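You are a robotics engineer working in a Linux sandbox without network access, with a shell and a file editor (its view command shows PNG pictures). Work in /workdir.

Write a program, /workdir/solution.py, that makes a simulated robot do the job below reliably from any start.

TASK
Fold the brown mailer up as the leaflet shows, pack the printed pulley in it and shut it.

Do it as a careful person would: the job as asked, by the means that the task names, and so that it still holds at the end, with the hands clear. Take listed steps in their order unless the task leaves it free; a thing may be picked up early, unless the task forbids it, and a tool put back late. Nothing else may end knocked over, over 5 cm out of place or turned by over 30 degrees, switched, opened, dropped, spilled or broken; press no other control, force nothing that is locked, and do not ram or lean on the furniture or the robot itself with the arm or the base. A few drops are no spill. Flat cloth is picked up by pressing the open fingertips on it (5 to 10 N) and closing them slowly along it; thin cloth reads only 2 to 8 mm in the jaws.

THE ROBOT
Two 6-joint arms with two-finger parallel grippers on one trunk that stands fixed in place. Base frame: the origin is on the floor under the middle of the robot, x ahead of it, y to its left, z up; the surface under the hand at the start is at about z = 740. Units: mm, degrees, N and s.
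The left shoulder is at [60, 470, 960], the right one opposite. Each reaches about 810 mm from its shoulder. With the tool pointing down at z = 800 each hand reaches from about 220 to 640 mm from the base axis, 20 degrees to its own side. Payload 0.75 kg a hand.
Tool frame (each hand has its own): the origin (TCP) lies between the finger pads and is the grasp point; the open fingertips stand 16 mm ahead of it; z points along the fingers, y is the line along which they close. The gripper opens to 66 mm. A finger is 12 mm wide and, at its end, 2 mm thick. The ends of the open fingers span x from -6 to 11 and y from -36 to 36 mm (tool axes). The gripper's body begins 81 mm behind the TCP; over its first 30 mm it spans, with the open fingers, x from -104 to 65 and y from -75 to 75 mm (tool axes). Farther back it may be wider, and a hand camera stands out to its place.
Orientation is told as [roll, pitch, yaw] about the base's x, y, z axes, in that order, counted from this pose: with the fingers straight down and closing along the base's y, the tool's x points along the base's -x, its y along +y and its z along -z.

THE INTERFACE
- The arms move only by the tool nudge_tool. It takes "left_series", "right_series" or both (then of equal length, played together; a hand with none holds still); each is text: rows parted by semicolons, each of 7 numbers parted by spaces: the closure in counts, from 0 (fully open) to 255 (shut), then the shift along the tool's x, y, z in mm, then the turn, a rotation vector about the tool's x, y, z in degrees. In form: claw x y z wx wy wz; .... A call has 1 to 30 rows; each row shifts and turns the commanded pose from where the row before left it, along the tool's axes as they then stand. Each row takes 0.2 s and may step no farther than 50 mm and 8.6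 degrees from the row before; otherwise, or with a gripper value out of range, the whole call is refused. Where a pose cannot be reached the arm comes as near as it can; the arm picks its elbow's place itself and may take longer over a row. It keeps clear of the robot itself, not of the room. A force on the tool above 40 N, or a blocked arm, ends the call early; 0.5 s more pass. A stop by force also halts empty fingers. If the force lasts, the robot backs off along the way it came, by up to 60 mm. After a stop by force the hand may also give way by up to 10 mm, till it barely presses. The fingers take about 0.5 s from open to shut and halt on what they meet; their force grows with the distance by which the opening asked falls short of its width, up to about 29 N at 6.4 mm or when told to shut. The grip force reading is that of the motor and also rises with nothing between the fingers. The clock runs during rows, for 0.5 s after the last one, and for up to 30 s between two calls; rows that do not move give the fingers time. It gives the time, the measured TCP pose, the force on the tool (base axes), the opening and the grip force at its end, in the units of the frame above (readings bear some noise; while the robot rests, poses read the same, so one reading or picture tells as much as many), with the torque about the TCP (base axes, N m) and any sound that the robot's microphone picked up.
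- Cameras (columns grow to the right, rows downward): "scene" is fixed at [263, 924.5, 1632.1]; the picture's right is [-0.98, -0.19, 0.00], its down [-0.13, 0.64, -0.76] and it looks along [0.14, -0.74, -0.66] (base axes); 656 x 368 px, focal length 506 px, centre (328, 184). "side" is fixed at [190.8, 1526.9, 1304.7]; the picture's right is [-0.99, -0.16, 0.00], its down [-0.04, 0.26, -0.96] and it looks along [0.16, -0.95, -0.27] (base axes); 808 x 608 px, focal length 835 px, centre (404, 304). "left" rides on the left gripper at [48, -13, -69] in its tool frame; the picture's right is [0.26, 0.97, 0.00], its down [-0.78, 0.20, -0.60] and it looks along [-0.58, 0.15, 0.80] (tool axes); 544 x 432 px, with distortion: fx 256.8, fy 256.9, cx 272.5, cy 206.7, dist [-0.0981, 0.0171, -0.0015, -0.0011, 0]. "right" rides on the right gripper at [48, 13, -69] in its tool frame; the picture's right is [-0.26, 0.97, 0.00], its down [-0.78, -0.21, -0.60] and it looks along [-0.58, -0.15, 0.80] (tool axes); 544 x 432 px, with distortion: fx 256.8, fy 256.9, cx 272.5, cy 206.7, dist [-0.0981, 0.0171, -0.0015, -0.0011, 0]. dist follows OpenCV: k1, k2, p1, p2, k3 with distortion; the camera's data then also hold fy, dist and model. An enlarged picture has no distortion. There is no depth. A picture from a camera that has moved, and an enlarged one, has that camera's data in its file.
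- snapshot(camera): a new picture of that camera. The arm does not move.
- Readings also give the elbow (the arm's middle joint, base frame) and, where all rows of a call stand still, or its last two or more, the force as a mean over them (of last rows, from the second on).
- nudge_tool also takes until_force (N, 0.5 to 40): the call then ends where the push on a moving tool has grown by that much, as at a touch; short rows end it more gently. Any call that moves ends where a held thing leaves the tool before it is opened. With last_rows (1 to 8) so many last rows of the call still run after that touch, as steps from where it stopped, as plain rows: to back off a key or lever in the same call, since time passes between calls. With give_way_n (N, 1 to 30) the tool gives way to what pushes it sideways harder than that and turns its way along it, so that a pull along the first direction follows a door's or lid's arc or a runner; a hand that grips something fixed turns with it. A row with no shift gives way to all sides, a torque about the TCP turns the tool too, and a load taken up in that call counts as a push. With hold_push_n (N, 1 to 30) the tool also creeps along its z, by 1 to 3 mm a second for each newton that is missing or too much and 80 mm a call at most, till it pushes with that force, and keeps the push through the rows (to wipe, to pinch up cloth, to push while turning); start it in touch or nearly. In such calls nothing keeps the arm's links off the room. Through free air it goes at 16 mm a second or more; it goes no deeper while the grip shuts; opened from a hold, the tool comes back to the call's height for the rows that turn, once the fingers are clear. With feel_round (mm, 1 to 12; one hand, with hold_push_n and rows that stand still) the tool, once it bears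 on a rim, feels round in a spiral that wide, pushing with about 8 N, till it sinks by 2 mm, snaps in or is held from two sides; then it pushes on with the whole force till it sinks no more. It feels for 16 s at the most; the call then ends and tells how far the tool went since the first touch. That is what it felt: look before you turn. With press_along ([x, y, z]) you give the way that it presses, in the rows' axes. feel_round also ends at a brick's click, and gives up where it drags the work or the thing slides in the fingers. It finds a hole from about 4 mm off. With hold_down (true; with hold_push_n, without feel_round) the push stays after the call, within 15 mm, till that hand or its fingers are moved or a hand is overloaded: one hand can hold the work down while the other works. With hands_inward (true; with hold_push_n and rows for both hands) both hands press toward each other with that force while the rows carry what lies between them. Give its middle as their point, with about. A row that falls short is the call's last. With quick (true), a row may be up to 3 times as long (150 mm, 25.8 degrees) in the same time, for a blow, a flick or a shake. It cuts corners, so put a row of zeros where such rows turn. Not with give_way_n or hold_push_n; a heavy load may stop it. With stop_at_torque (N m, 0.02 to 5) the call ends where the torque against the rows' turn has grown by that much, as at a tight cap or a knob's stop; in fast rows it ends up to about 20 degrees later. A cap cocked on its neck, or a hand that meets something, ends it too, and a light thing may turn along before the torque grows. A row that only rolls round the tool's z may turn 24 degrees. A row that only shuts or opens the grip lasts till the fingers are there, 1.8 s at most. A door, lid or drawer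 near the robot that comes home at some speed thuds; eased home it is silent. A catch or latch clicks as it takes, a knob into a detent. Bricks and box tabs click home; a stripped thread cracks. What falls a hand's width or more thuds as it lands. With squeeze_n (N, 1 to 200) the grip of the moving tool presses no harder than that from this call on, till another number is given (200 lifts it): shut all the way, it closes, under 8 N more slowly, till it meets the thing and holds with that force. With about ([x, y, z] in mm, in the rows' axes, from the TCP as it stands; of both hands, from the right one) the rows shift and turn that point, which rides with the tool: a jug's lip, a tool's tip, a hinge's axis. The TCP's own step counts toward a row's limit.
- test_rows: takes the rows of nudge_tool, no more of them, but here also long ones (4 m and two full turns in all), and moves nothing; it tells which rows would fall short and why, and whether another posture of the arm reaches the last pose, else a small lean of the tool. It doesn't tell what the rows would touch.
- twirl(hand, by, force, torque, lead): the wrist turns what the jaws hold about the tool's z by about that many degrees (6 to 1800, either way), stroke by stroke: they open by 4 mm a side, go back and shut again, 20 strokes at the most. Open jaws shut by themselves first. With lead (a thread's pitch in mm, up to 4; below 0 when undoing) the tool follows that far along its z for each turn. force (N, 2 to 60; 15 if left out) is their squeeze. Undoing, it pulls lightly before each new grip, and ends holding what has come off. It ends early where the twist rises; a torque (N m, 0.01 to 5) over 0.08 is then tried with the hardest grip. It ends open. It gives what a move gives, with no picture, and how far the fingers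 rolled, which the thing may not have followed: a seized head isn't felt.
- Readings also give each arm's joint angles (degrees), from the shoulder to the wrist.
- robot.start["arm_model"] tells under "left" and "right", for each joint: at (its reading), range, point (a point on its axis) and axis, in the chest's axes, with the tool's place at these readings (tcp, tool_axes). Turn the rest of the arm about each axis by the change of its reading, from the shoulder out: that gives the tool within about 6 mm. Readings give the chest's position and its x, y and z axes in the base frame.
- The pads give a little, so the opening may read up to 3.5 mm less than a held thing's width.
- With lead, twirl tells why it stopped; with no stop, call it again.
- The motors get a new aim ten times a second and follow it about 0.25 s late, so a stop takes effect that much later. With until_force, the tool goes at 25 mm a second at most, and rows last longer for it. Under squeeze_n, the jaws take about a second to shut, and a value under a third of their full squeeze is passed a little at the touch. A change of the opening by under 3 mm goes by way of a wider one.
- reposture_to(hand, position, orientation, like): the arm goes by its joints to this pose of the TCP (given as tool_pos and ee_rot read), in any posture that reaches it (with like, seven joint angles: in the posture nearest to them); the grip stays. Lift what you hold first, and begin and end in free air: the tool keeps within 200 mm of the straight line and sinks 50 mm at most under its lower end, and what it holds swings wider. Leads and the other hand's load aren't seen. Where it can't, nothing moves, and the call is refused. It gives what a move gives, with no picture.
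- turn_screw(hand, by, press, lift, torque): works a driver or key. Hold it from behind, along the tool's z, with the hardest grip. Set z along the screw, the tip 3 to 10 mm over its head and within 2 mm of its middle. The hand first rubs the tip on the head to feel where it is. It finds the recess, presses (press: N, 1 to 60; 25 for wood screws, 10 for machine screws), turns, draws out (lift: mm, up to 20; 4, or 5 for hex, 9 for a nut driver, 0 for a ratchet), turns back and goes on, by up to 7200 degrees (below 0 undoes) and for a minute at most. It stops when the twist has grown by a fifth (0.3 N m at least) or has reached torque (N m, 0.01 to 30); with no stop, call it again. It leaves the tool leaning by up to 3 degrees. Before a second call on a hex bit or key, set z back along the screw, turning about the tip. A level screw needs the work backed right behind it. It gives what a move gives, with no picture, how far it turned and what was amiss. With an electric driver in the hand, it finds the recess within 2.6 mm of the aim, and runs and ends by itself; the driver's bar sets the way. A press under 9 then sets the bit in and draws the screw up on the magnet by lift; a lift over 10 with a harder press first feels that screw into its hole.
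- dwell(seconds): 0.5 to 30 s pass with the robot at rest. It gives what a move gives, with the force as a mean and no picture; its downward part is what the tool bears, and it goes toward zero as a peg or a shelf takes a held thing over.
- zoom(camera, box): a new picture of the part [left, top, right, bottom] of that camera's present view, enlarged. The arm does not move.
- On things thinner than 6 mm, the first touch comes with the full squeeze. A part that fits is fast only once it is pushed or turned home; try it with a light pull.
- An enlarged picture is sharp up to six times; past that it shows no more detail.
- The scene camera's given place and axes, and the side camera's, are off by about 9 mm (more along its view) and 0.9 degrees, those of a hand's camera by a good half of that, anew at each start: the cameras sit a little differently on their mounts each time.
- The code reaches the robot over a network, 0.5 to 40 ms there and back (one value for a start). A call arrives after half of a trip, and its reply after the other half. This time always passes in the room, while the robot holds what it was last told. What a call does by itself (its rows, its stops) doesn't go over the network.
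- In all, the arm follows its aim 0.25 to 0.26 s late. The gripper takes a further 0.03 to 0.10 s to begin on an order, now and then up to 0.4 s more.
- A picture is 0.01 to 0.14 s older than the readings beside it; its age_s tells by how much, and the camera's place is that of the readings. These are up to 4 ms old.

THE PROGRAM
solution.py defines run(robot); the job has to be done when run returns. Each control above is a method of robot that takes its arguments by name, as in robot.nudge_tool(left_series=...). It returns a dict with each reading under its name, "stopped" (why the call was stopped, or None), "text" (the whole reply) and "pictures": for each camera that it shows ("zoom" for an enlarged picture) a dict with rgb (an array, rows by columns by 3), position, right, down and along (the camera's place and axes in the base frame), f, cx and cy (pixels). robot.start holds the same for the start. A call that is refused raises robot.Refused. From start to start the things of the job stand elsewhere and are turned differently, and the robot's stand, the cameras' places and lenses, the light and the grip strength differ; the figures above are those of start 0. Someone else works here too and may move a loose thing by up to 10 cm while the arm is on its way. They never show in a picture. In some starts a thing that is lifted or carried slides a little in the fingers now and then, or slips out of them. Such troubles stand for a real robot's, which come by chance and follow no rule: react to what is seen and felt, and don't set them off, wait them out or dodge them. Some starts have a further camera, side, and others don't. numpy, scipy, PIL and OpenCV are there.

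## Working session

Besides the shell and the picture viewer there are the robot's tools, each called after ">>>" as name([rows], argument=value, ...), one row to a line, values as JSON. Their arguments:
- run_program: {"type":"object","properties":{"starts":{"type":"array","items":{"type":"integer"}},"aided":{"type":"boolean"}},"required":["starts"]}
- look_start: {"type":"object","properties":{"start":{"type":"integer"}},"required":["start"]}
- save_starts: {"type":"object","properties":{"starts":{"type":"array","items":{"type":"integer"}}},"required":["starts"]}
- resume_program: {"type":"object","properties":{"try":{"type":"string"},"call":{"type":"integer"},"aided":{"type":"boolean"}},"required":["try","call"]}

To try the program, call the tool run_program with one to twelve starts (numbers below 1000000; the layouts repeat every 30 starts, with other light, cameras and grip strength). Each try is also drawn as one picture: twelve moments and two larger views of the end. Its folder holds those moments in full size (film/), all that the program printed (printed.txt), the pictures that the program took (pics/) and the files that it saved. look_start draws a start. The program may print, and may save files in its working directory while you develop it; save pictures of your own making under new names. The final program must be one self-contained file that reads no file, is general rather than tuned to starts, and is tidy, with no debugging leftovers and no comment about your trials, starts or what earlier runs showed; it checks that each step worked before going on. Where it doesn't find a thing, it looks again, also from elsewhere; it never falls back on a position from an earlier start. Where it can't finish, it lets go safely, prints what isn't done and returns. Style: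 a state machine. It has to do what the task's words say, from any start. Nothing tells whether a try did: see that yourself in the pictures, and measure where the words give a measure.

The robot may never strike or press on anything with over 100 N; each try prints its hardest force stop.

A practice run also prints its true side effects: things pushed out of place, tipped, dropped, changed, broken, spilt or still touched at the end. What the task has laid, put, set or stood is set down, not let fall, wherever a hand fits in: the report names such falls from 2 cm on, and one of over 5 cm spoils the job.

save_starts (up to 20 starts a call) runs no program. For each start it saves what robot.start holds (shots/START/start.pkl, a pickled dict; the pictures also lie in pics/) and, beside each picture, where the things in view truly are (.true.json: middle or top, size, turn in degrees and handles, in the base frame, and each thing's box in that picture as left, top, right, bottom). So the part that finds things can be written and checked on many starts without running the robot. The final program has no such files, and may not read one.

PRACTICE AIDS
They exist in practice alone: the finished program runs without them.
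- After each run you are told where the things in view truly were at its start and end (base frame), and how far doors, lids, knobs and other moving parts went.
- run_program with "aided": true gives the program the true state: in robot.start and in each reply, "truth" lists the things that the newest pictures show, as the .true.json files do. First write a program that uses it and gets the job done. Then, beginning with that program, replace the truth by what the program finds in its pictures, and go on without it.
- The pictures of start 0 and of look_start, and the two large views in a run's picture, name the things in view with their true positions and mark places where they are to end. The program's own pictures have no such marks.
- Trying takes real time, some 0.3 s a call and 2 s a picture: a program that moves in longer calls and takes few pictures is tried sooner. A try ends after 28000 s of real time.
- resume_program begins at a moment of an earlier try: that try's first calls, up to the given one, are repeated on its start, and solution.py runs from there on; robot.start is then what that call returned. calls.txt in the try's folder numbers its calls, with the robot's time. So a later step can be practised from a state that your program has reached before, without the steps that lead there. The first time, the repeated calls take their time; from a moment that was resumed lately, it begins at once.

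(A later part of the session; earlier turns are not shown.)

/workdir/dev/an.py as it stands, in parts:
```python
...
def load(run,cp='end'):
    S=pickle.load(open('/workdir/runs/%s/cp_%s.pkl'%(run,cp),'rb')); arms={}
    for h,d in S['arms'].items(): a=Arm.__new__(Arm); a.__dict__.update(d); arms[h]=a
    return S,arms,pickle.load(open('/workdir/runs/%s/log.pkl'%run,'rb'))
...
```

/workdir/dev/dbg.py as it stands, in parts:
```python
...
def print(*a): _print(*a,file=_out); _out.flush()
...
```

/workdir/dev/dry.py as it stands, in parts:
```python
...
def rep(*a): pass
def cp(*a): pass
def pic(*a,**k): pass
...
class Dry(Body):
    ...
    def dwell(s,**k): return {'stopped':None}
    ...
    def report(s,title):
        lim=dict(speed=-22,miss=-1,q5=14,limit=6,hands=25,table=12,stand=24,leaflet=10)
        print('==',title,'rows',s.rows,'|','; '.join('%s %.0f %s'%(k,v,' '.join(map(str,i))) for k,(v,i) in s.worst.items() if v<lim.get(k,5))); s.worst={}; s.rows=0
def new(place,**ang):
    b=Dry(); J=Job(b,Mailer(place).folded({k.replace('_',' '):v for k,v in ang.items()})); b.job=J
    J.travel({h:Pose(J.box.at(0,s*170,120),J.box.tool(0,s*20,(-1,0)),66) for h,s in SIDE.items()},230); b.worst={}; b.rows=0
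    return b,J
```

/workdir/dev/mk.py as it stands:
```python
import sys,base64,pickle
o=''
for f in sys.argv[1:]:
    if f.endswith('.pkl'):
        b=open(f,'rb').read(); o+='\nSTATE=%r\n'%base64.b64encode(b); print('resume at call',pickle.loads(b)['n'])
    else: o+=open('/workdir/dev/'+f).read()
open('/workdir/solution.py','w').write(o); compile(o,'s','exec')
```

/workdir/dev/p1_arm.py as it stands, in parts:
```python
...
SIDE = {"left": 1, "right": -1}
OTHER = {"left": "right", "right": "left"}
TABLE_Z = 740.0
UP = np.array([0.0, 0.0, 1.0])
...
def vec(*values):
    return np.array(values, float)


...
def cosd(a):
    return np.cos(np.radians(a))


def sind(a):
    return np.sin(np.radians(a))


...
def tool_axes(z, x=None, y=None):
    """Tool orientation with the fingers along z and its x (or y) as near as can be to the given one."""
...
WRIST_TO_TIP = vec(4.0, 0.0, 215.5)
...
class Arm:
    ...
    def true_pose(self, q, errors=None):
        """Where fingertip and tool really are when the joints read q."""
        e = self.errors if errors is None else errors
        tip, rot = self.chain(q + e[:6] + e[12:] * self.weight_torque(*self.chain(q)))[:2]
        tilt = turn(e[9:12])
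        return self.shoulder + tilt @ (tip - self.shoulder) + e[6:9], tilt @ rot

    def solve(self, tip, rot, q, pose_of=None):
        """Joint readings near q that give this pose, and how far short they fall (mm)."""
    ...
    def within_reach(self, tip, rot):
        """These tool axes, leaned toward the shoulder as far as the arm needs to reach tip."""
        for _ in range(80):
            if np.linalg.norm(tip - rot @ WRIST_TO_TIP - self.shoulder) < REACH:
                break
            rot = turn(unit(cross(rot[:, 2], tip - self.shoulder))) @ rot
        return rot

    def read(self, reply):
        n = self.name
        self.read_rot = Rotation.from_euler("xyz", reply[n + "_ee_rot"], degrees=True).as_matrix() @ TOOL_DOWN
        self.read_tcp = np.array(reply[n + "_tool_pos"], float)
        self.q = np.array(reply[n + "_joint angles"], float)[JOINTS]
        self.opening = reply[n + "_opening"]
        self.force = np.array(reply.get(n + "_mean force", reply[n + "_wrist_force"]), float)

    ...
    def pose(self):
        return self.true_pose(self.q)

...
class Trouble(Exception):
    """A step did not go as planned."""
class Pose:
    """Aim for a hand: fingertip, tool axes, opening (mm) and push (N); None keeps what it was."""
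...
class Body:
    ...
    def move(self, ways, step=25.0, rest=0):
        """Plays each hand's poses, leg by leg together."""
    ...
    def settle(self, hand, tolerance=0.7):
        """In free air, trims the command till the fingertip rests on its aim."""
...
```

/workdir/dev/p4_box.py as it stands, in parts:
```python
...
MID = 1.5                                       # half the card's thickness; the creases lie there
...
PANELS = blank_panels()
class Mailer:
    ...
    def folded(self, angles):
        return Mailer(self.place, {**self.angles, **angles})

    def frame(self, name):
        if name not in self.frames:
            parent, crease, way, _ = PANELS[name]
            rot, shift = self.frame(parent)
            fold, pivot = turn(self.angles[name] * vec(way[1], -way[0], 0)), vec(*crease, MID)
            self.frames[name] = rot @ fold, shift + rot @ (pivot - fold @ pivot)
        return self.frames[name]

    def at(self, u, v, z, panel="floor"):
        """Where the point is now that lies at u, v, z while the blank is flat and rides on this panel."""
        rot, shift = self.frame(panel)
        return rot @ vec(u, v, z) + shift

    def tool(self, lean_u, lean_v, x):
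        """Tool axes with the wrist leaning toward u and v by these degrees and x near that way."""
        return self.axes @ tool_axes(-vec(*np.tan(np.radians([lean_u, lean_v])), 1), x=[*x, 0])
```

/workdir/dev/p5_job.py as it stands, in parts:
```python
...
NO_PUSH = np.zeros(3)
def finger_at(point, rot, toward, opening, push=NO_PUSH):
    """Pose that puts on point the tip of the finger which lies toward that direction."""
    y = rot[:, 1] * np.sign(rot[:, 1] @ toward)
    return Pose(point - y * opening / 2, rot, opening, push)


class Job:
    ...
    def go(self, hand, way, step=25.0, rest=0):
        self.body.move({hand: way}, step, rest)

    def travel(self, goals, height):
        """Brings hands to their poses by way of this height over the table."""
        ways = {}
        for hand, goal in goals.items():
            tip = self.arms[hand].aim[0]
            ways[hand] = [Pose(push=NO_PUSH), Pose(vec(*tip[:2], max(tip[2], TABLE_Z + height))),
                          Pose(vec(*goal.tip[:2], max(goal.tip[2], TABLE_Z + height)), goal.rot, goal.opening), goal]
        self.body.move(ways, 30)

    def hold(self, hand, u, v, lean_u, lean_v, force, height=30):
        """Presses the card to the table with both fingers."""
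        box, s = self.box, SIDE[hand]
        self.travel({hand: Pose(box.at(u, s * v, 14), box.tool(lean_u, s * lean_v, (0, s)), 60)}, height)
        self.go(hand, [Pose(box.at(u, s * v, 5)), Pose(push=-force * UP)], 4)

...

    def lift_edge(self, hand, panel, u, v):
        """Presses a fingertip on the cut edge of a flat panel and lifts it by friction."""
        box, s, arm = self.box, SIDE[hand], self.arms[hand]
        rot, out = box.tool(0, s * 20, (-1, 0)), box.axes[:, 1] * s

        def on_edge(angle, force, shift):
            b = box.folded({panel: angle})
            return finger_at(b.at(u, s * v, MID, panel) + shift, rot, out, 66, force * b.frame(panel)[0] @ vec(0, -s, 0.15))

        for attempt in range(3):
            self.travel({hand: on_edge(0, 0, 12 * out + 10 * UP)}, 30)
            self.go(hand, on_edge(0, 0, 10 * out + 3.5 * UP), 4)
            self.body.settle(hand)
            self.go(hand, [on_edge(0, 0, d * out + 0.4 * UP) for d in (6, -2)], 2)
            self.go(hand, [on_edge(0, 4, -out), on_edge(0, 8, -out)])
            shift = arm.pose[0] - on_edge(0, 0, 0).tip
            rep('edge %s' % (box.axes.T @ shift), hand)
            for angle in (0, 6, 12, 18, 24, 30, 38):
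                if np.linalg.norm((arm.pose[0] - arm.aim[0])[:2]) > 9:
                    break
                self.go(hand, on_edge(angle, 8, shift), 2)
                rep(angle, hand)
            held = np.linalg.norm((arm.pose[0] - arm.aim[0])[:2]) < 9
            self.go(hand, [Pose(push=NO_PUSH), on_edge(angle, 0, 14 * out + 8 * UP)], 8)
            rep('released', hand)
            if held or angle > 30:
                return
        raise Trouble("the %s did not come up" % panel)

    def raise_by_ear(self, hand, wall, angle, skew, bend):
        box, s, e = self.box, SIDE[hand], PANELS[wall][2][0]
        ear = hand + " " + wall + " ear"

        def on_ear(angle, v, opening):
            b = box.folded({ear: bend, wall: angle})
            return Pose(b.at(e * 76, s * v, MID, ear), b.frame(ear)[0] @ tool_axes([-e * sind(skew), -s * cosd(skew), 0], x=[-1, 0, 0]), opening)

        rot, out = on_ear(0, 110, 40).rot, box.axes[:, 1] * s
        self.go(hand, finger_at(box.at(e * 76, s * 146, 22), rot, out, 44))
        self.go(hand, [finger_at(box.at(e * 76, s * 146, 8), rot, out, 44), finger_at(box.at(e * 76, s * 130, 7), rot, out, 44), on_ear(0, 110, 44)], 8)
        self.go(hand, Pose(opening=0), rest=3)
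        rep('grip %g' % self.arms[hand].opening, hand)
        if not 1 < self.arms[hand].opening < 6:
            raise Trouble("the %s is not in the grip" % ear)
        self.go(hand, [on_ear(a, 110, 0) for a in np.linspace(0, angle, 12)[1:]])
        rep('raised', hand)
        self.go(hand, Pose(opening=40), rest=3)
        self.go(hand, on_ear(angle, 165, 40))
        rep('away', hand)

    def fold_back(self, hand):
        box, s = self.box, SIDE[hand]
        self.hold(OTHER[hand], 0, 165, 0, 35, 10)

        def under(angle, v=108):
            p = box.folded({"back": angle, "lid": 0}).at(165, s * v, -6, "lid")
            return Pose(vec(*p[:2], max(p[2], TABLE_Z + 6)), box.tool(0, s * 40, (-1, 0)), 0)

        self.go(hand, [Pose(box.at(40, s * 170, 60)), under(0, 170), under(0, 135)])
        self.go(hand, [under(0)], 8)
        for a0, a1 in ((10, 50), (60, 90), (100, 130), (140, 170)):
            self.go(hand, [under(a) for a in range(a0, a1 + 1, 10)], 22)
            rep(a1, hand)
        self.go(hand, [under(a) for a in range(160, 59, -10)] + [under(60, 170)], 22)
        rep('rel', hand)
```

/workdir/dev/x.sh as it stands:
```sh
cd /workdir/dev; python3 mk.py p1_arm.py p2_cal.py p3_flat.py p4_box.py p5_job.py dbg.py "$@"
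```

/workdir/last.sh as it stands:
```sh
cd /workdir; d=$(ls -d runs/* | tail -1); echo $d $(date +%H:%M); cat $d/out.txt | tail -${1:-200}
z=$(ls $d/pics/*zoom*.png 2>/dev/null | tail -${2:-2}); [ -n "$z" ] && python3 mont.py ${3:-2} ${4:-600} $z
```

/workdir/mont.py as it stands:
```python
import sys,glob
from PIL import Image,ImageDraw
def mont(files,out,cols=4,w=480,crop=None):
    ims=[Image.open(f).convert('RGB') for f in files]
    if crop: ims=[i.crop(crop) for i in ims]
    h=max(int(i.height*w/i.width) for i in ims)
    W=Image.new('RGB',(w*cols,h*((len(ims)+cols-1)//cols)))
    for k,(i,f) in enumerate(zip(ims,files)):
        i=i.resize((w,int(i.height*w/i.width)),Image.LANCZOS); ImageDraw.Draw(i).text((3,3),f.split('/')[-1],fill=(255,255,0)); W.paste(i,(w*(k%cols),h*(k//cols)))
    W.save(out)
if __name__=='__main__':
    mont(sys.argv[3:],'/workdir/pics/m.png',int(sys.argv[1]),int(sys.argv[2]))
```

```bash
cd /workdir/dev && cat p2_cal.py; python3 -c "
import json
t=json.load(open('/workdir/shots/1/pics/000_scene.true.json'))
print(json.dumps(t)[:2500])"
```

```text
# ---------------------------------------------------------------- cameras

class View:
    """A picture with its lens; pos and rot are the camera's place and axes."""

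    def __init__(self, picture):
        self.rgb = picture["rgb"]
        self.height, self.width = self.rgb.shape[:2]
        self.focal = vec(picture["f"], picture.get("fy", picture["f"]))
        self.centre = vec(picture["cx"], picture["cy"]) - 0.5
        self.dist = np.array(picture.get("dist", np.zeros(5)), float)
        self.pos = np.array(picture["position"], float)
        self.rot = nearest_rotation(np.column_stack([picture[k] for k in ("right", "down", "along")]))
        self.smooth = cv2.GaussianBlur(self.rgb.astype(np.float32), (0, 0), 0.7)
        self.hand = self.q = self.opening = None

    def project(self, points, pose=None):
        pos, rot = pose or (self.pos, self.rot)
        d = (points - pos) @ rot
        depth = np.maximum(d[..., 2], 1e-3)
        x, y = d[..., 0] / depth, d[..., 1] / depth
        k1, k2, p1, p2, k3 = self.dist
        r2 = np.minimum(x * x + y * y, 4)
        gain = 1 + r2 * (k1 + r2 * (k2 + r2 * k3))
        xs, ys = np.clip(x, -2, 2), np.clip(y, -2, 2)
        bent = np.stack([x * gain + 2 * p1 * xs * ys + p2 * (r2 + 2 * xs * xs),
                         y * gain + p1 * (r2 + 2 * ys * ys) + 2 * p2 * xs * ys], -1)
        return self.centre + self.focal * bent

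    def inside(self, px, margin=4):
        return ((px[..., 0] > margin) & (px[..., 0] < self.width - 1 - margin)
                & (px[..., 1] > margin) & (px[..., 1] < self.height - 1 - margin))

    def edge_normals(self, points, tangents, pose=None):
        px = self.project(points, pose)
        along = self.project(points + 0.3 * tangents, pose) - px
        normals = np.column_stack([along[:, 1], -along[:, 0]])
        return px, normals / (np.linalg.norm(normals, axis=1, keepdims=True) + 1e-9)


def sample(image, px, order=1):
    return map_coordinates(image, [px[..., 1], px[..., 0]], order=order, mode="nearest")


def find_steps(image, px, normals, reach, low, high):
    """Along each normal, where the picture (clipped to low..high) rises most, and by how much."""
    s = np.arange(-reach - 1, reach + 1.01, 0.5)
    profile = sample(image, px[:, None] + normals[:, None] * s[:, None])
    clipped = np.clip(profile, low, high)
    rise, slope, s = clipped[:, 4:] - clipped[:, :-4], profile[:, 4:] - profile[:, :-4], s[2:-2]
    best = ((rise + 0.1 * slope) * (1 - 0.4 * np.abs(s) / reach)).argmax(1)
    rows = np.arange(len(px))
    weight = np.maximum(slope - 0.5 * slope[rows, best][:, None], 0) * (np.abs(s - s[best][:, None]) < 2.6)
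    offset = (weight * s).sum(1) / (weight.sum(1) + 1e-9)
    return px + normals * offset[:, None], rise[rows, best]


# Edges of one finger that a hand camera sees against the background: ends (tool frame), samples.
FINGER_EDGES = (((8.9, 2.0, 15.5), (19.0, 24.0, -34.5), 14),
                ((-0.9, 0.0, 15.5), (8.9, 0.0, 15.5), 5),
                ((-19.0, 5.06, -34.5), (-0.9, 0.0, 15.5), 14))


def finger_edge_points(opening):
    points, tangents = [], []
    for side in (-1, 1):
        for a, b, count in FINGER_EDGES:
            a, b = np.array(a), np.array(b)
            p = a + (b - a) * ((np.arange(count) + 1.2) / (count + 1.4))[:, None]
            points.append((p + vec(0, opening / 2 - 0.08, 0)) * vec(1, side, 1))
            tangents.append(np.tile(unit(b - a) * vec(side, 1, side), (count, 1)))
    return np.vstack(points), np.vstack(tangents)


def fit_mount(nominal, views):
    """A hand camera's true place in the tool frame, from where it sees its own fingers."""
    x = np.zeros(6)

    def mount(x):
        return nominal[0] + x[:3], nominal[1] @ turn(x[3:])

    for reach in (45, 30, 20, 12, 6, 4, 3):
        seen = []
        for view in views:
            points, tangents = finger_edge_points(view.opening)
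            px, normals = view.edge_normals(points, tangents, mount(x))
            hits, rise = find_steps(view.smooth.max(2), px, normals, reach, 55, 110)
            ok = (rise > 15) & view.inside(px)
            seen.append((view, points[ok], hits[ok], normals[ok]))

        def misfit(x):
            return np.concatenate([((v.project(p, mount(x)) - h) * n).sum(1) for v, p, h, n in seen]
                                  + [x * vec(0.07, 0.07, 0.07, 0.6, 0.6, 0.6) * reach / 3])

        fit = least_squares(misfit, x, loss="cauchy", f_scale=reach / 6)
        x = fit.x
    return mount(x), int((np.abs(fit.fun[:-6]) < 0.5).sum()) / len(views)

{"time_s": 0.0, "things": [{"name": "brown mailer", "centre": [393.0, 18.0, 741.0], "size": [176.0, 108.0, 3.0], "yaw": -96.0, "tilt": 0, "foot_top_z": [740.0, 743.0], "box": [289, 244, 358, 327]}, {"name": "printed pulley", "centre": [562.0, 301.0, 756.0], "size": [48.0, 48.0, 24.0], "yaw": 72.0, "tilt": 0, "foot_top_z": [744.0, 768.0], "box": [363, 159, 385, 180]}, {"name": "brown mailer inside", "top": [397.0, 17.0, 743.0], "size": [132.0, 81.0], "yaw": -96.0}, {"name": "brown mailer right front ear", "centre": [304.0, -83.0, 741.0], "handles": [[306.0, -101.0, 741.0]], "moves": "turns", "axis": [-1.0, 0.1, 0.0], "pivot": [304.0, -59.0, 741.0], "now": -0.0, "shut_open": [90.0, 0.0], "box": [260, 325, 290, 355]}, {"name": "brown mailer right outer wall", "centre": [382.0, -97.0, 741.0], "moves": "turns", "axis": [-1.0, 0.1, 0.0], "pivot": [384.0, -70.0, 741.0], "now": -0.0, "shut_open": [90.0, 0.0], "box": [291, 322, 363, 358]}, {"name": "brown mailer right wall top", "centre": [379.0, -127.0, 741.0], "moves": "turns", "axis": [-1.0, 0.1, 0.0], "pivot": [379.0, -123.0, 741.0], "now": 0.0, "shut_open": [90.0, 0.0], "box": [294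, 351, 361, 360]}, {"name": "brown mailer right inner wall", "centre": [376.0, -156.0, 741.0], "handles": [[374.0, -174.0, 741.0]], "moves": "turns", "axis": [-1.0, 0.1, 0.0], "pivot": [378.0, -130.0, 741.0], "now": 0.0, "shut_open": [90.0, 0.0], "box": [294, 355, 362, 368]}, {"name": "brown mailer front wall", "centre": [313.0, 25.0, 741.0], "moves": "turns", "axis": [0.1, 1.0, 0.0], "pivot": [339.0, 23.0, 741.0], "now": 0.0, "shut_open": [90.0, 0.0], "box": [259, 248, 291, 328]}, {"name": "brown mailer right back ear", "centre": [461.0, -98.0, 741.0], "handles": [[455.0, -116.0, 741.0]], "moves": "turns", "axis": [-1.0, 0.1, 0.0], "pivot": [465.0, -75.0, 741.0], "now": 0.0, "shut_open": [90.0, 0.0], "box": [359, 318, 389, 348]}, {"name": "brown mailer back wall", "centre": [473.0, 10.0, 741.0], "moves": "turns", "axis": [-0.1, -1.0, 0.0], "pivot": [447.0, 12.0, 741.0], "now": -0.0, "shut_open": [90.0, 0.0], "box": [346, 243, 389, 321]}, {"name": "brown mailer left inner wall", "centre": [410.0, 191.0, 741.0], "handles": [[411.0, 209.0, 741.0]], "moves": "turns", "axis": [1.0, -0.1, 0.0], "pivot": [407.0, 165.0, 741.0], "now": 0.0, "shut_open": [90.0, 0.0], "box": [290, 205, 341, 224]}, {"name": "brown mailer left wall top", "centre": [407.0, 162.0, 741.0], "moves": "turns", "axis": [1.0, -0.1, 0.0], "pivot": [406.0, 158.0, 741.0], 
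```

```bash
cd /workdir/runs; for d in 007* 008* 009* 01[0-7]*; do echo "=== $d"; sed -n '/^def exp\|^def run/,$p' $d/solution.py | grep -v '^STATE' | tail -n +2 | cut -c1-150 | grep -i 'front\|wall\|lift' | head -4; grep -o '\b\(F\|B\|li\|lo\|ri\)=[-0-9.]*' $d/out.txt 2>/dev/null | tr '\n' ' ' | cut -c1-260; echo; done
```

```text
=== 007_start9
lo=0.9 li=0.8 li=11.1 li=36.1 li=63.6 lo=1.3 li=82.1 lo=4 li=94.6 li=61.8 li=50.4 li=50.4 li=50.4 li=37.7 li=37.7 li=37.7 

=== 008_start9
li=60.7 li=28.1 lo=10.1 li=53.7 lo=0.9 li=28.7 lo=9.5 li=53.4 lo=0.9 li=28.7 lo=26.2 li=41.8 lo=9.2 li=28.7 lo=26.7 li=38.3 lo=11.1 li=28.7 lo=18.6 li=45.3 lo=11.5 li=28.7 lo=6.4 li=55.3 lo=11.6 li=28.8 lo=11.6 li=28.7 lo=1.7 li=60.3 lo=1.9 li=60.1 lo=11.4 li=

=== 009_start1

=== 010_start1
F=1.1 F=1.1 F=1.1 F=1.1 F=1.1 F=1.1 F=1.1 F=1.1 F=1.1 F=1.1 F=1.1 F=1.1 F=1.1 F=1.1 F=1.1 F=1.1 F=1.1 F=1.1 F=1.1 F=1.1 F=1 F=1 F=1 F=1 F=1 F=1 F=1 

=== 011_start1

=== 012_start1

=== 013_start1

=== 014_start1
F=0.5 lo=0.5 lo=0.6 F=1 lo=0.6 lo=0.7 F=0.5 lo=0.6 lo=0.5 lo=0.5 lo=0.7 lo=0.7 lo=0.5 lo=0.5 lo=0.5 

=== 015_start1
F=0.5 F=2.3 lo=0.6 lo=0.7 F=1.5 lo=1 lo=0.9 lo=0.9 lo=0.8 lo=0.8 lo=0.8 

=== 016_start1
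F=0.6 F=0.5 

=== 017_start1
F=4.8 F=9.6 F=14.7 F=19.3 F=24 F=28.6 F=33.7 F=38.3 F=43.3 F=48 F=20.8 F=20.6 
```

```bash
cd /workdir/dev && python3 - <<'E'
s=open('p5_job.py').read()
i=s.index('    def fold_back')
s=s[:i]+'''    def fold_back(self, hand):
        box, s, wing = self.box, SIDE[hand], hand + " wing"
        skew = 10

        def on_wing(angle, v, opening):
            b = box.folded({wing: np.interp(angle, [0, 50, 110, 150], [45, 20, 10, -10]), "back": angle})
            return Pose(b.at(178, s * v, MID, wing), b.frame(wing)[0] @ tool_axes([-sind(skew), -s * cosd(skew), 0], x=[-1, 0, 0]), opening)

        self.hold(OTHER[hand], 173, 20, 0, 40, 15)
        self.lift_edge(hand, wing, 173, 121.5)
        rot, out = on_wing(0, 100, 40).rot, box.axes[:, 1] * s
        self.go(hand, finger_at(box.at(178, s * 132, 22), rot, out, 44))
        self.go(hand, [finger_at(box.at(178, s * 132, 8), rot, out, 44), finger_at(box.at(178, s * 116, 7), rot, out, 44), on_wing(0, 95, 44)], 8)
        self.go(hand, Pose(opening=0), rest=3)
        rep('grip %g' % self.arms[hand].opening, hand)
        self.hold(OTHER[hand], -20, 70, 0, 45, 10); cp('wing')
        for a0, a1 in ((5, 30), (35, 60), (65, 95)):
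            self.go(hand, [on_wing(a, 95, 0) for a in range(a0, a1 + 1, 5)]); rep(a1, hand)
        self.hold(OTHER[hand], 0, 175, 0, 45, 12); rep('held', hand)
        for a0, a1 in ((100, 125), (130, 150)):
            self.go(hand, [on_wing(a, 95, 0) for a in range(a0, a1 + 1, 5)]); rep(a1, hand)
        pic(400, 60)
        self.body.robot.dwell(seconds=5)
        self.go(hand, [on_wing(a, 95, 0) for a in range(145, 84, -5)]); rep(a1, hand)
        self.go(hand, Pose(opening=60), rest=3)
        self.go(hand, on_wing(85, 140, 60)); rep('rel', hand)
'''
open('p5_job.py','w').write(s)
E
cat > t.py <<'E'
from dry import *
for place in ((377,-3,-3),(330,-10,0),(330,-120,-15)):
    b,J=new(place); print(place)
    J.fold_back('right'); b.report('fold')
E
python3 t.py
cat > e.py <<'E'
def exp():
    J.fold_back('right'); pic(400,80)
E
sh x.sh e.py ../runs/018_start1/cp_placed.pkl
```

```text
(377, -3, -3)
== fold rows 163 | miss -4 r fold_back:120; limit 0 r 6 fold_back:120; leaflet -16 r mount fold_back:112
(330, -10, 0)
== fold rows 162 | miss -4 r fold_back:120; limit 0 r 6 fold_back:120; stand 11 r rail fold_back:120
(330, -120, -15)
== fold rows 162 | miss -54 l hold:33; q5 13 l tr@hold:32; limit 0 l 2 tr@hold:32; stand 0 r body fold_back:120
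resume at call 27
```

>>> resume_program(try="018_start1", call=27, aided=true)

```text
start 1: the program ran to its end; ended at 93 s after 38 calls; force stops 0; side effects: po box left inner is still touched; picture: runs/022_start1/film.png
truly, at the start (base frame, mm): brown mailer middle [393.0, 18.0, 741.0], turned -96.0 degrees; printed pulley middle [562.0, 301.0, 756.0], turned 72.0 degrees; brown mailer inside top [397.0, 17.0, 743.0], turned -96.0 degrees; brown mailer right front ear middle [304.0, -83.0, 741.0], turned to -0.0 degrees (shut 90.0, open 0.0); brown mailer right outer wall middle [382.0, -97.0, 741.0], turned to -0.0 degrees (shut 90.0, open 0.0); brown mailer right wall top middle [379.0, -127.0, 741.0], turned to 0.0 degrees (shut 90.0, open 0.0); brown mailer right inner wall middle [376.0, -156.0, 741.0], turned to 0.0 degrees (shut 90.0, open 0.0); brown mailer front wall middle [313.0, 25.0, 741.0], turned to 0.0 degrees (shut 90.0, open 0.0); brown mailer right back ear middle [461.0, -98.0, 741.0], turned to 0.0 degrees (shut 90.0, open 0.0); brown mailer back wall middle [473.0, 10.0, 741.0], turned to -0.0 degrees (shut 90.0, open 0.0); brown mailer left inner wall middle [410.0, 191.0, 741.0], turned to 0.0 degrees (shut 90.0, open 0.0); brown mailer left wall top middle [407.0, 162.0, 741.0], turned to 0.0 degrees (shut 90.0, open 0.0); brown mailer left front ear middle [325.0, 133.0, 741.0], turned to -0.0 degrees (shut 90.0, open 0.0); brown mailer left outer wall middle [404.0, 132.0, 741.0], turned to -0.0 degrees (shut 90.0, open 0.0); brown mailer right lid wing middle [543.0, -94.0, 741.0], turned to 0.0 degrees (shut 90.0, open 0.0); brown mailer lid middle [552.0, 2.0, 741.0], turned to -0.0 degrees (shut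 90.0, open 0.0)
truly, at the end (base frame, mm): brown mailer middle [382.0, -9.0, 742.0], turned -89.0 degrees; printed pulley middle [562.0, 301.0, 756.0], turned 72.0 degrees; brown mailer inside top [386.0, -9.0, 743.0], turned -89.0 degrees; brown mailer left inner wall middle [379.0, 166.0, 741.0], turned to 0.2 degrees (shut 90.0, open 0.0); brown mailer left wall top middle [379.0, 136.0, 741.0], turned to -0.2 degrees (shut 90.0, open 0.0); brown mailer left outer wall middle [380.0, 106.0, 741.0], turned to -0.0 degrees (shut 90.0, open 0.0); brown mailer left back ear middle [459.0, 101.0, 742.0], turned to 0.1 degrees (shut 90.0, open 0.0); brown mailer left front ear middle [301.0, 98.0, 742.0], turned to 0.0 degrees (shut 90.0, open 0.0); brown mailer right wall top middle [385.0, -153.0, 742.0], turned to 0.0 degrees (shut 90.0, open 0.0); brown mailer right inner wall middle [385.0, -183.0, 742.0], turned to 0.0 degrees (shut 90.0, open 0.0); brown mailer right outer wall middle [384.0, -124.0, 742.0], turned to 0.0 degrees (shut 90.0, open 0.0); brown mailer right back ear middle [463.0, -116.0, 742.0], turned to 0.1 degrees (shut 90.0, open 0.0); brown mailer right front ear middle [305.0, -118.0, 742.0], turned to 0.0 degrees (shut 90.0, open 0.0); brown mailer left lid wing middle [541.0, 91.0, 742.0], turned to 0.2 degrees (shut 90.0, open 0.0); brown mailer right lid wing middle [544.0, -102.0, 744.0], turned to 6.1 degrees (shut 90.0, open 0.0); brown mailer back wall middle [463.0, -7.0, 742.0], turned to -0.0 degrees (shut 90.0, open 0.0)
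truly, parts that move: brown mailer right front ear turns from 90 (shut) to 0 (open) degrees: -0 at the start, -0 to -0 on the way, 0 at the end; brown mailer right outer wall turns from 90 (shut) to 0 (open) degrees: -0 at the start, -0 to 0.1 on the way, 0 at the end; brown mailer right wall top turns from 90 (shut) to 0 (open) degrees: 0 at the start, 0 to 0 on the way, 0 at the end; brown mailer right inner wall turns from 90 (shut) to 0 (open) degrees: 0 at the start, 0 to 0 on the way, 0 at the end; brown mailer front wall turns from 90 (shut) to 0 (open) degrees: 0 at the start, 0 to 0.1 on the way, 0.1 at the end; brown mailer right back ear turns from 90 (shut) to 0 (open) degrees: 0 at the start, 0 to 0.1 on the way, 0.1 at the end; brown mailer back wall turns from 90 (shut) to 0 (open) degrees: -0 at the start, -0.1 to -0 on the way, -0 at the end; brown mailer left inner wall turns from 90 (shut) to 0 (open) degrees: 0 at the start, 0 to 0.2 on the way, 0.2 at the end
```

```bash
sh /workdir/last.sh 60 4 2 500
```

```text
runs/022_start1 15:59
edge [-1.7  4.8 -0.1] #37 R [171.3 -85.7  12.6] lag [ 1.7 -3.8  0.1] box [375, -3, 742] -3 t0 
0 #38 R [173.  -83.8  15.2] lag [-1.7 -1.9 -2.6] box [375, -2, 742] -2 t0 rw=2.1
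6 #39 R [172.9 -83.5  15.9] lag [-1.6 -2.   1.3] box [376, -2, 742] -2 t0 rw=3.7
12 #40 R [168.5 -83.5  16.3] lag [ 2.8 -1.3  5.5] box [376, -2, 742] -2 t0 rw=3.1
18 #41 R [167.5 -82.8  16.2] lag [ 3.8 -0.8 10.1] box [376, -2, 742] -2 t0 rw=3.3
24 #42 R [168.1 -82.   21. ] lag [3.2 0.1 9.6] box [376, -2, 742] -2 t0 rw=9.6
30 #43 R [168.3 -81.4  24. ] lag [ 3.   1.6 10.7] box [376, -2, 742] -2 t0 rw=13.6
38 #44 R [168.3 -79.3  28.9] lag [ 3.   2.9 11. ] box [376, -2, 742] -2 t0 rw=20.2
released #45 R [172.7 -97.1  42.8] lag [0.3 2.  5.2] box [376, -2, 742] -2 t0 rw=4.2
grip 0 #48 R [175.2 -88.   11.6] lag [ 2.8 -1.8  2.4] box [380, -7, 742] 1 t0 rw=6.1
CHECKPOINT wing 50
30 #51 R [154.2 -92.4  67.1] lag [ 2.8 -0.3  4. ] box [381, -8, 741] 1 t0 rw=6.1
60 #52 R [111.1 -95.2 109. ] lag [0.2 1.1 2.5] box [381, -8, 741] 1 t0 rw=6.1
95 #53 R [ 39.  -95.5 125.3] lag [ 0.6  0.9 -0.8] box [381, -8, 741] 1 t0 
held #55 R [ 38.8 -95.8 125.3] lag [ 0.8  1.2 -0.8] box [381, -8, 742] 1 t0 rw=6.1
125 #56 R [-18.4 -97.3 101.2] lag [1.  2.3 1.3] box [382, -9, 742] 1 t0 
150 #57 R [-56.8 -97.3  64.7] lag [5.4 2.6 1.4] box [382, -9, 742] 1 t0 
150 #61 R [ 61.6 -95.6 125.8] lag [-1.   1.2 -0.6] box [382, -9, 742] 1 t0 rw=6.1
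rel #63 R [  50.2 -139.9  125.8] lag [-0.5  1.8  0.4] box [382, -9, 742] 1 t0 rw=6.1
CHECKPOINT end 65
```

```bash
cd /workdir/dev && python3 - <<'E'
s=open('p5_job.py').read()
i=s.index('    def lift_edge'); j=s.index('    def raise_by_ear')
s=s[:i]+'''    def lift_edge(self, hand, panel, u, v, x=-1, goal=40):
        """Presses a fingertip on the cut edge of a flat panel and lifts it by friction."""
        box, s, arm = self.box, SIDE[hand], self.arms[hand]
        rot, out = box.tool(0, s * 20, (x, 0)), box.axes[:, 1] * s
        length = v - abs(PANELS[panel][1][1])

        def on_edge(angle, force, shift, lead=0):
            b = box.folded({panel: angle})
            return finger_at(b.at(u, s * v, MID + lead, panel) + shift, rot, out, 66, force * b.frame(panel)[0] @ vec(0, -s, 0.15))

        for attempt in range(3):
            self.travel({hand: on_edge(0, 0, 12 * out + 10 * UP)}, 30)
            self.go(hand, on_edge(0, 0, 10 * out + 3.5 * UP), 4)
            self.body.settle(hand)
            self.go(hand, [on_edge(0, 0, d * out + 0.4 * UP) for d in (6, -2)], 2)
            self.go(hand, [on_edge(0, 4, -out), on_edge(0, 8, -out)])
            shift = arm.pose[0] - on_edge(0, 0, 0).tip
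            rep('edge %s' % (box.axes.T @ shift), hand)
            angle, foot = 0, arm.pose[0][2]
            for _ in range(14):
                lag = box.folded({panel: angle}).frame(panel)[0].T @ (arm.aim[0] - arm.pose[0])
                if angle > goal or np.linalg.norm(lag[:2]) > 10:
                    break
                self.go(hand, on_edge(angle + 6, 8, shift, np.clip(lag[2], 0, 12)), 2)
                angle = np.degrees(np.arcsin(np.clip((arm.pose[0][2] - foot) / length, 0, 1)))
                rep('%.0f' % angle, hand)
            self.go(hand, [Pose(push=NO_PUSH), on_edge(angle, 0, 14 * out + 8 * UP)], 8)
            rep('released', hand)
            if angle > goal - 5:
                return
        raise Trouble("the %s did not come up" % panel)

'''+s[j:]
s=s.replace("self.lift_edge(hand, wing, 173, 121.5)","self.lift_edge(hand, wing, 173, 121.5, 1, 45)")
s=s.replace("tool_axes([-sind(skew), -s * cosd(skew), 0], x=[-1, 0, 0])","tool_axes([-sind(skew), -s * cosd(skew), 0], x=[1, 0, 0])")
s=s.replace('''        self.hold(OTHER[hand], 0, 175, 0, 45, 12); rep('held', hand)
        for a0, a1 in ((100, 125), (130, 150)):''','''        self.go(hand, [on_wing(a, 95, 0) for a in range(90, 44, -5)])
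        self.hold(OTHER[hand], 0, 155, 0, 45, 15); rep('held', hand); cp('wing2')
        for a0, a1 in ((50, 95), (100, 125), (130, 150)):''')
s=s.replace("        self.hold(OTHER[hand], -20, 70, 0, 45, 10)","        assert self.arms[hand].opening > 1\n        self.hold(OTHER[hand], -20, 70, 0, 45, 15)")
open('p5_job.py','w').write(s)
s=open('dry.py').read()
s=s.replace("a.q=q;","a.q=q;")
open('dry.py','w').write(s)
E
cat > t.py <<'E'
from dry import *
for place in ((377,-3,-3),(330,-10,0),(330,-60,-10)):
    b,J=new(place); print(place)
    J.go('right',[Pose(rot=J.box.tool(0,-20,(0,-1))),Pose(rot=J.box.tool(0,-20,(1,0)))]); print(b.arms['right'].q)
    J.go('right',[Pose(rot=J.box.tool(0,-20,(0,-1))),Pose(rot=J.box.tool(0,-20,(-1,0))),Pose(rot=J.box.tool(0,-20,(0,1))),Pose(rot=J.box.tool(0,-20,(1,0)))]); print(b.arms['right'].q)
    b.worst={}
E
python3 t.py
```

```text
(377, -3, -3)
[  37.   14.  112.   22.   44. -155.]
[ 37.  14. 112.  22.  43. 175.]
(330, -10, 0)
[  39.    9.  119.   24.   42. -157.]
[ 39.   9. 119.  24.  41. 175.]
(330, -60, -10)
[  37.   -1.  132.   23.   36. -150.]
[ 37.  -1. 132.  23.  36. 175.]
```

```bash
cd /workdir/dev && python3 - <<'E'
s=open('p1_arm.py').read()
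s=s.replace('''    def read(self, reply):''','''    def way_round(self, start, goal):
        """Poses on the straight line between two poses, the wrist turning within its limits."""
        q0 = self.solve(start.tip, self.within_reach(start.tip, start.rot), self.aim_q)[0]
        rot = self.within_reach(goal.tip, goal.rot)
        found = [self.solve(goal.tip, rot, np.r_[q0[:3], 0, 60, roll]) for roll in (-110, 0, 110)]
        q1 = min(found, key=lambda f: f[1] + (f[0][4] < 0))[0]
        count = int(np.abs(q1 - q0)[3:].max() // 30) + 1
        return [Pose(start.tip + (goal.tip - start.tip) * f, self.true_pose(q0 + (q1 - q0) * f)[1], goal.opening)
                for f in np.arange(1, count) / count] + [goal]

    def read(self, reply):''')
open('p1_arm.py','w').write(s)
s=open('p5_job.py').read()
i=s.index('        ways = {}\n'); j=s.index('    def hold')
s=s[:i]+'''        ways = {}
        for hand, goal in goals.items():
            tip, rot = self.arms[hand].aim
            start = Pose(vec(*tip[:2], max(tip[2], TABLE_Z + height)), rot)
            above = Pose(vec(*goal.tip[:2], max(goal.tip[2], TABLE_Z + height)), goal.rot, goal.opening)
            ways[hand] = [Pose(push=NO_PUSH), start] + self.arms[hand].way_round(start, above) + [goal]
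        self.body.move(ways, 30)

'''+s[j:]
open('p5_job.py','w').write(s)
E
cat > t.py <<'E'
from dry import *
for place in ((377,-3,-3),(330,-10,0),(330,-60,-10)):
    b,J=new(place); print(place)
    J.fold_back('right'); b.report('fold')
E
python3 t.py; sh x.sh e.py ../runs/018_start1/cp_placed.pkl
```

```text
(377, -3, -3)
== fold rows 213 | speed -180 r fold_back:126; miss -12 r fold_back:123; limit 0 r 6 fold_back:115; table 9 r rail fold_back:126
(330, -10, 0)
== fold rows 213 | speed -177 r fold_back:126; miss -12 r fold_back:123; limit 0 r 6 fold_back:115; table 9 r rail fold_back:126
(330, -60, -10)
== fold rows 213 | speed -181 r fold_back:122; miss -11 r fold_back:122; limit 0 r 6 fold_back:115; table 9 r rail fold_back:126; stand 2 r rail fold_back:126
resume at call 27
```

```bash
cd /workdir/dev && cat > t.py <<'E'
from dry import *
b,J=new((350,-10,0)); box=J.box; a=b.arms['right']; s=-1; wing='right wing'
for skew in (0,15,30):
    print('skew',skew); q=np.r_[a.q[:3],0,60,0]
    for angle in (0,30,60,90,120,150):
        bb=box.folded({wing: np.interp(angle, [0, 50, 110, 150], [45, 20, 10, -10]), "back": angle})
        tip,rot=bb.at(178,s*95,MID,wing),bb.frame(wing)[0]@tool_axes([-sind(skew),-s*cosd(skew),0],x=[-1,0,0])
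        a.limits[5]=[-400,400]; q,m=a.solve(tip,rot,q); print(angle,q,round(m),round(np.linalg.norm(tip-rot@WRIST_TO_TIP-a.shoulder)))
E
python3 t.py
```

```text
skew 0
0 [ 25.  55.  72.  59.  49. -14.] 0 523
30 [ 25.  43.  98. 105.  45. -81.] 0 439
60 [  25.   40.  112.  124.   63. -128.] 0 387
90 [  28.   39.  123.  130.   78. -166.] 0 342
120 [  30.   43.  126.  124.   87. -201.] 0 325
150 [  31.   43.  128.  115.   77. -231.] 0 320
skew 15
0 [23. 67. 47. 50. 72. -2.] 0 576
30 [ 23.  46.  85.  76.  52. -55.] 0 486
60 [  24.   36.  106.  101.   53. -108.] 0 412
90 [  29.   29.  124.  123.   58. -157.] 0 337
120 [  34.   32.  133.  133.   70. -200.] 0 292
150 [  38.   37.  137.  135.   69. -238.] 0 277
skew 30
0 [ 23.  70.   2.  53. 109.  23.] 211 631
30 [ 23.  70.   2.  67. 123.  45.] 259 539
60 [ 26.  70.   2.  72. 126.  51.] 337 449
90 [ 37.  70.   2.  61. 126.  62.] 436 351
120 [ 59.  70.   2.  27. 126.  64.] 490 279
150 [  74.   70.    2.  -77.  126. -108.] 455 252
```

```bash
cd /workdir/dev && python3 - <<'E'
s=open('p5_job.py').read()
s=s.replace("        skew = 10\n","        skew = 0\n").replace("173, 121.5, 1, 45)","173, 121.5, -1, 45)")
s=s.replace("self.go(hand, finger_at(box.at(178, s * 132, 22), rot, out, 44))","self.travel({hand: finger_at(box.at(178, s * 132, 22), rot, out, 44)}, 70)")
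s=s.replace("[45, 20, 10, -10]","[45, 20, 10, -14]")
open('p5_job.py','w').write(s)
E
cat > t.py <<'E'
from dry import *
for place in ((377,-3,-3),(330,-10,0),(330,-60,-10)):
    b,J=new(place); print(place)
    J.fold_back('right'); b.report('fold')
E
python3 t.py; sh x.sh e.py ../runs/018_start1/cp_placed.pkl
```

```text
(377, -3, -3)
== fold rows 218 | limit 2 l 2 hold:34; table -4 r mount fold_back:129
(330, -10, 0)
== fold rows 217 | table -4 r mount fold_back:129
(330, -60, -10)
== fold rows 217 | limit 1 l 2 hold:34; table -4 r mount fold_back:129; stand 16 r cam fold_back:126
resume at call 27
```

```bash
cd /workdir/dev && sed -i 's/        skew = 0/        skew = 4/; s/at(178,/at(186,/g' p5_job.py && python3 t.py; sh x.sh e.py ../runs/018_start1/cp_placed.pkl
```

```text
(377, -3, -3)
== fold rows 218 | limit 1 r 6 tr@fold_back:115; table 12 r mount fold_back:129
(330, -10, 0)
== fold rows 217 | table 12 r mount fold_back:129
(330, -60, -10)
== fold rows 217 | limit 1 l 2 hold:34; table 12 r mount fold_back:126; stand 10 r cam fold_back:126
resume at call 27
```

>>> resume_program(try="018_start1", call=27, aided=true)

```text
start 1: the program ran to its end; ended at 81 s after 39 calls; force stops 0; side effects: po box lid is still touched; picture: runs/023_start1/film.png
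truly, at the start (base frame, mm): brown mailer middle [393.0, 18.0, 741.0], turned -96.0 degrees; printed pulley middle [562.0, 301.0, 756.0], turned 72.0 degrees; brown mailer inside top [397.0, 17.0, 743.0], turned -96.0 degrees; brown mailer right front ear middle [304.0, -83.0, 741.0], turned to -0.0 degrees (shut 90.0, open 0.0); brown mailer right outer wall middle [382.0, -97.0, 741.0], turned to -0.0 degrees (shut 90.0, open 0.0); brown mailer right wall top middle [379.0, -127.0, 741.0], turned to 0.0 degrees (shut 90.0, open 0.0); brown mailer right inner wall middle [376.0, -156.0, 741.0], turned to 0.0 degrees (shut 90.0, open 0.0); brown mailer front wall middle [313.0, 25.0, 741.0], turned to 0.0 degrees (shut 90.0, open 0.0); brown mailer right back ear middle [461.0, -98.0, 741.0], turned to 0.0 degrees (shut 90.0, open 0.0); brown mailer back wall middle [473.0, 10.0, 741.0], turned to -0.0 degrees (shut 90.0, open 0.0); brown mailer left inner wall middle [410.0, 191.0, 741.0], turned to 0.0 degrees (shut 90.0, open 0.0); brown mailer left wall top middle [407.0, 162.0, 741.0], turned to 0.0 degrees (shut 90.0, open 0.0); brown mailer left front ear middle [325.0, 133.0, 741.0], turned to -0.0 degrees (shut 90.0, open 0.0); brown mailer left outer wall middle [404.0, 132.0, 741.0], turned to -0.0 degrees (shut 90.0, open 0.0); brown mailer right lid wing middle [543.0, -94.0, 741.0], turned to 0.0 degrees (shut 90.0, open 0.0); brown mailer lid middle [552.0, 2.0, 741.0], turned to -0.0 degrees (shut 90.0, open 0.0)
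truly, at the end (base frame, mm): brown mailer middle [376.0, -1.0, 742.0], turned -92.0 degrees; printed pulley middle [562.0, 301.0, 756.0], turned 72.0 degrees; brown mailer inside top [380.0, -1.0, 743.0], turned -92.0 degrees; brown mailer lid middle [535.0, -6.0, 741.0], turned to 0.0 degrees (shut 90.0, open 0.0); brown mailer right lid wing middle [533.0, -103.0, 741.0], turned to 0.0 degrees (shut 90.0, open 0.0); brown mailer tuck flap middle [610.0, -9.0, 741.0], turned to 0.1 degrees (shut 90.0, open 0.0); brown mailer left lid wing middle [540.0, 90.0, 742.0], turned to 0.1 degrees (shut 90.0, open 0.0); brown mailer back wall middle [456.0, -4.0, 741.0], turned to -0.0 degrees (shut 90.0, open 0.0); brown mailer right back ear middle [451.0, -112.0, 742.0], turned to 0.1 degrees (shut 90.0, open 0.0); brown mailer left back ear middle [459.0, 105.0, 742.0], turned to 0.1 degrees (shut 90.0, open 0.0); brown mailer right outer wall middle [372.0, -116.0, 742.0], turned to -0.0 degrees (shut 90.0, open 0.0); brown mailer right wall top middle [371.0, -145.0, 742.0], turned to -0.0 degrees (shut 90.0, open 0.0); brown mailer right inner wall middle [370.0, -175.0, 742.0], turned to -0.0 degrees (shut 90.0, open 0.0); brown mailer left outer wall middle [380.0, 114.0, 742.0], turned to 0.0 degrees (shut 90.0, open 0.0); brown mailer left wall top middle [381.0, 144.0, 742.0], turned to -0.0 degrees (shut 90.0, open 0.0); brown mailer left inner wall middle [382.0, 173.0, 742.0], turned to -0.0 degrees (shut 90.0, open 0.0)
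truly, parts that move: brown mailer right front ear turns from 90 (shut) to 0 (open) degrees: -0 at the start, -0 to -0 on the way, 0 at the end; brown mailer right outer wall turns from 90 (shut) to 0 (open) degrees: -0 at the start, -0 to -0 on the way, -0 at the end; brown mailer right wall top turns from 90 (shut) to 0 (open) degrees: 0 at the start, 0 to 0 on the way, -0 at the end; brown mailer right inner wall turns from 90 (shut) to 0 (open) degrees: 0 at the start, 0 to 0 on the way, -0 at the end; brown mailer front wall turns from 90 (shut) to 0 (open) degrees: 0 at the start, 0 to 0.1 on the way, 0.1 at the end; brown mailer right back ear turns from 90 (shut) to 0 (open) degrees: 0 at the start, 0 to 0.1 on the way, 0.1 at the end; brown mailer back wall turns from 90 (shut) to 0 (open) degrees: -0 at the start, -0 to -0 on the way, -0 at the end; brown mailer left inner wall turns from 90 (shut) to 0 (open) degrees: 0 at the start, 0 to 0 on the way, -0 at the end
```

```bash
sh /workdir/last.sh 60 4 2 500
```

```text
runs/023_start1 16:07
edge [ 0.9  4.1 -0.3] #37 R [173.9 -86.3  12.5] lag [-0.9 -3.1  0.3] box [374, -2, 742] -3 t0 
7 #38 R [174.8 -83.7  18.1] lag [-0.9 -2.4 -0.7] box [374, -1, 742] -3 t0 rw=6.6
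7 #39 R [174.  -83.5  17.8] lag [-0.1 -1.6  4.9] box [374, -1, 742] -3 t0 rw=7.4
15 #40 R [153.  -56.4  24.3] lag [ 20.9 -27.8   2.6] box [374, -1, 742] -3 t0 
released #41 R [ 174.3 -105.6   27.3] lag [-1.3  2.7  5.2] box [374, -1, 742] -3 t0 
edge [-1.   6.5  1.1] #49 R [172.  -84.   13.9] lag [ 1.  -5.5 -1.1] box [374, -1, 742] -3 t0 
2 #50 R [172.  -82.8  15.5] lag [ 0.  -0.9  3.1] box [375, -1, 742] -3 t0 rw=3.5
13 #51 R [130.  -31.6  24.1] lag [ 42.  -51.5  -1. ] box [375, -1, 742] -2 t0 rw=0.6
released #52 R [ 173.1 -104.3   26.4] lag [-0.1  1.   4.6] box [375, -1, 742] -2 t0 rw=0.6
edge [-3.4  7.2  0.8] #60 R [169.6 -83.3  13.6] lag [ 3.4 -6.2 -0.8] box [375, -1, 742] -2 t0 
8 #61 R [170.8 -81.4  19.5] lag [-1.2 -1.7 -1.3] box [376, -1, 742] -2 t0 rw=9.3
9 #62 R [171.2 -81.4  20.5] lag [-1.6 -0.6  3.6] box [376, -1, 742] -2 t0 rw=9.6
17 #63 R [126.7 -31.6  26.5] lag [ 42.9 -49.4   1.8] box [376, -1, 742] -2 t0 
released #64 R [ 172.9 -103.    29.3] lag [0.1 0.4 4.4] box [376, -1, 742] -2 t0 
Traceback (most recent call last):
  File "solution.py", line 700, in run
    try: exp()
         ~~~^^
  File "solution.py", line 715, in exp
    J.fold_back('right'); pic(400,80)
    ~~~~~~~~~~~^^^^^^^^^
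  File "solution.py", line 628, in fold_back
    self.lift_edge(hand, wing, 173, 121.5, -1, 45)
    ~~~~~~~~~~~~~~^^^^^^^^^^^^^^^^^^^^^^^^^^^^^^^^
  File "solution.py", line 596, in lift_edge
    raise Trouble("the %s did not come up" % panel)
<run_path>.Trouble: the right wing did not come up

clock: 80.9
left_tool_pos: [555.3, 20.6, 761.6]
left_ee_rot: [-1.0, -41.5, -85.2]
left_wrist_force: [-2.8, 5.4, 16.3]
left_torque: [-0.04, 0.59, -0.16]
left_opening: 60.5
left_finger_force: 1.1
left_joint angles: [33.0, 68.3, 0.0, 42.1, 43.3, 51.1, -75.1]
left_elbow: [312.0, 306.0, 1015.9]
right_too
fail #64 L [177.4  27.6   5.2] lag [-4.4 -7.6 -0.2] R [ 172.9 -103.    29.3] lag [0.1 0.4 4.4] box [376, -1, 742] -2 t0 
CHECKPOINT end 66
```

```bash
cd /workdir/dev && python3 - <<'E'
s=open('p5_job.py').read()
i=s.index('    def fold_back')
s=s[:i]+'''    def fold_back(self, hand):
        box, s, wing = self.box, SIDE[hand], hand + " wing"
        skew = 4

        def on_wing(angle, v, opening):
            b = box.folded({wing: np.interp(angle, [12, 40, 110, 150], [18, 10, 5, -14]), "back": angle})
            return Pose(b.at(186, s * v, MID, wing), b.frame(wing)[0] @ tool_axes([-sind(skew), -s * cosd(skew), 0], x=[1, 0, 0]), opening)

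        def beside(v):
            return Pose(box.folded({"back": 12}).at(186, s * v, MID, wing), on_wing(12, 95, 0).rot, 40)

        self.travel({hand: beside(140)}, 110)
        self.go(hand, [beside(110), on_wing(12, 95, 40)], 10)
        self.go(hand, Pose(opening=0), rest=3)
        rep('grip %g' % self.arms[hand].opening, hand)
        assert self.arms[hand].opening > 1
        self.hold(OTHER[hand], -20, 70, 0, 45, 15); cp('wing')
        for a0, a1 in ((15, 60), (65, 90), (95, 100)):
            self.go(hand, [on_wing(a, 95, 0) for a in range(a0, a1 + 1, 5)]); rep(a1, hand)
        self.go(hand, [on_wing(a, 95, 0) for a in range(95, 44, -5)])
        self.hold(OTHER[hand], 0, 155, 0, 45, 15); rep('held', hand); cp('wing2')
        for a0, a1 in ((50, 95), (100, 110), (115, 125), (130, 150)):
            self.go(hand, [on_wing(a, 95, 0) for a in range(a0, a1 + 1, 5)]); rep(a1, hand)
        pic(400, 60)
        self.body.robot.dwell(seconds=5)
        self.go(hand, [on_wing(a, 95, 0) for a in range(145, 84, -5)]); rep(a1, hand)
        self.go(hand, Pose(opening=60), rest=3)
        self.go(hand, on_wing(85, 140, 60)); rep('rel', hand)
'''
open('p5_job.py','w').write(s)
E
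cat > t.py <<'E'
from dry import *
for place in ((377,-3,-3),(330,-10,0),(330,-60,-10)):
    b,J=new(place); print(place)
    J.fold_back('right'); b.report('fold')
E
python3 t.py; sh x.sh e.py ../runs/021_start1/cp_backup.pkl
```

```text
(377, -3, -3)
== fold rows 145 | table -17 r rail fold_back:116
(330, -10, 0)
== fold rows 147 | table -17 r rail fold_back:116
(330, -60, -10)
== fold rows 146 | table -17 r rail fold_back:116; stand 10 r cam fold_back:126
resume at call 51
```

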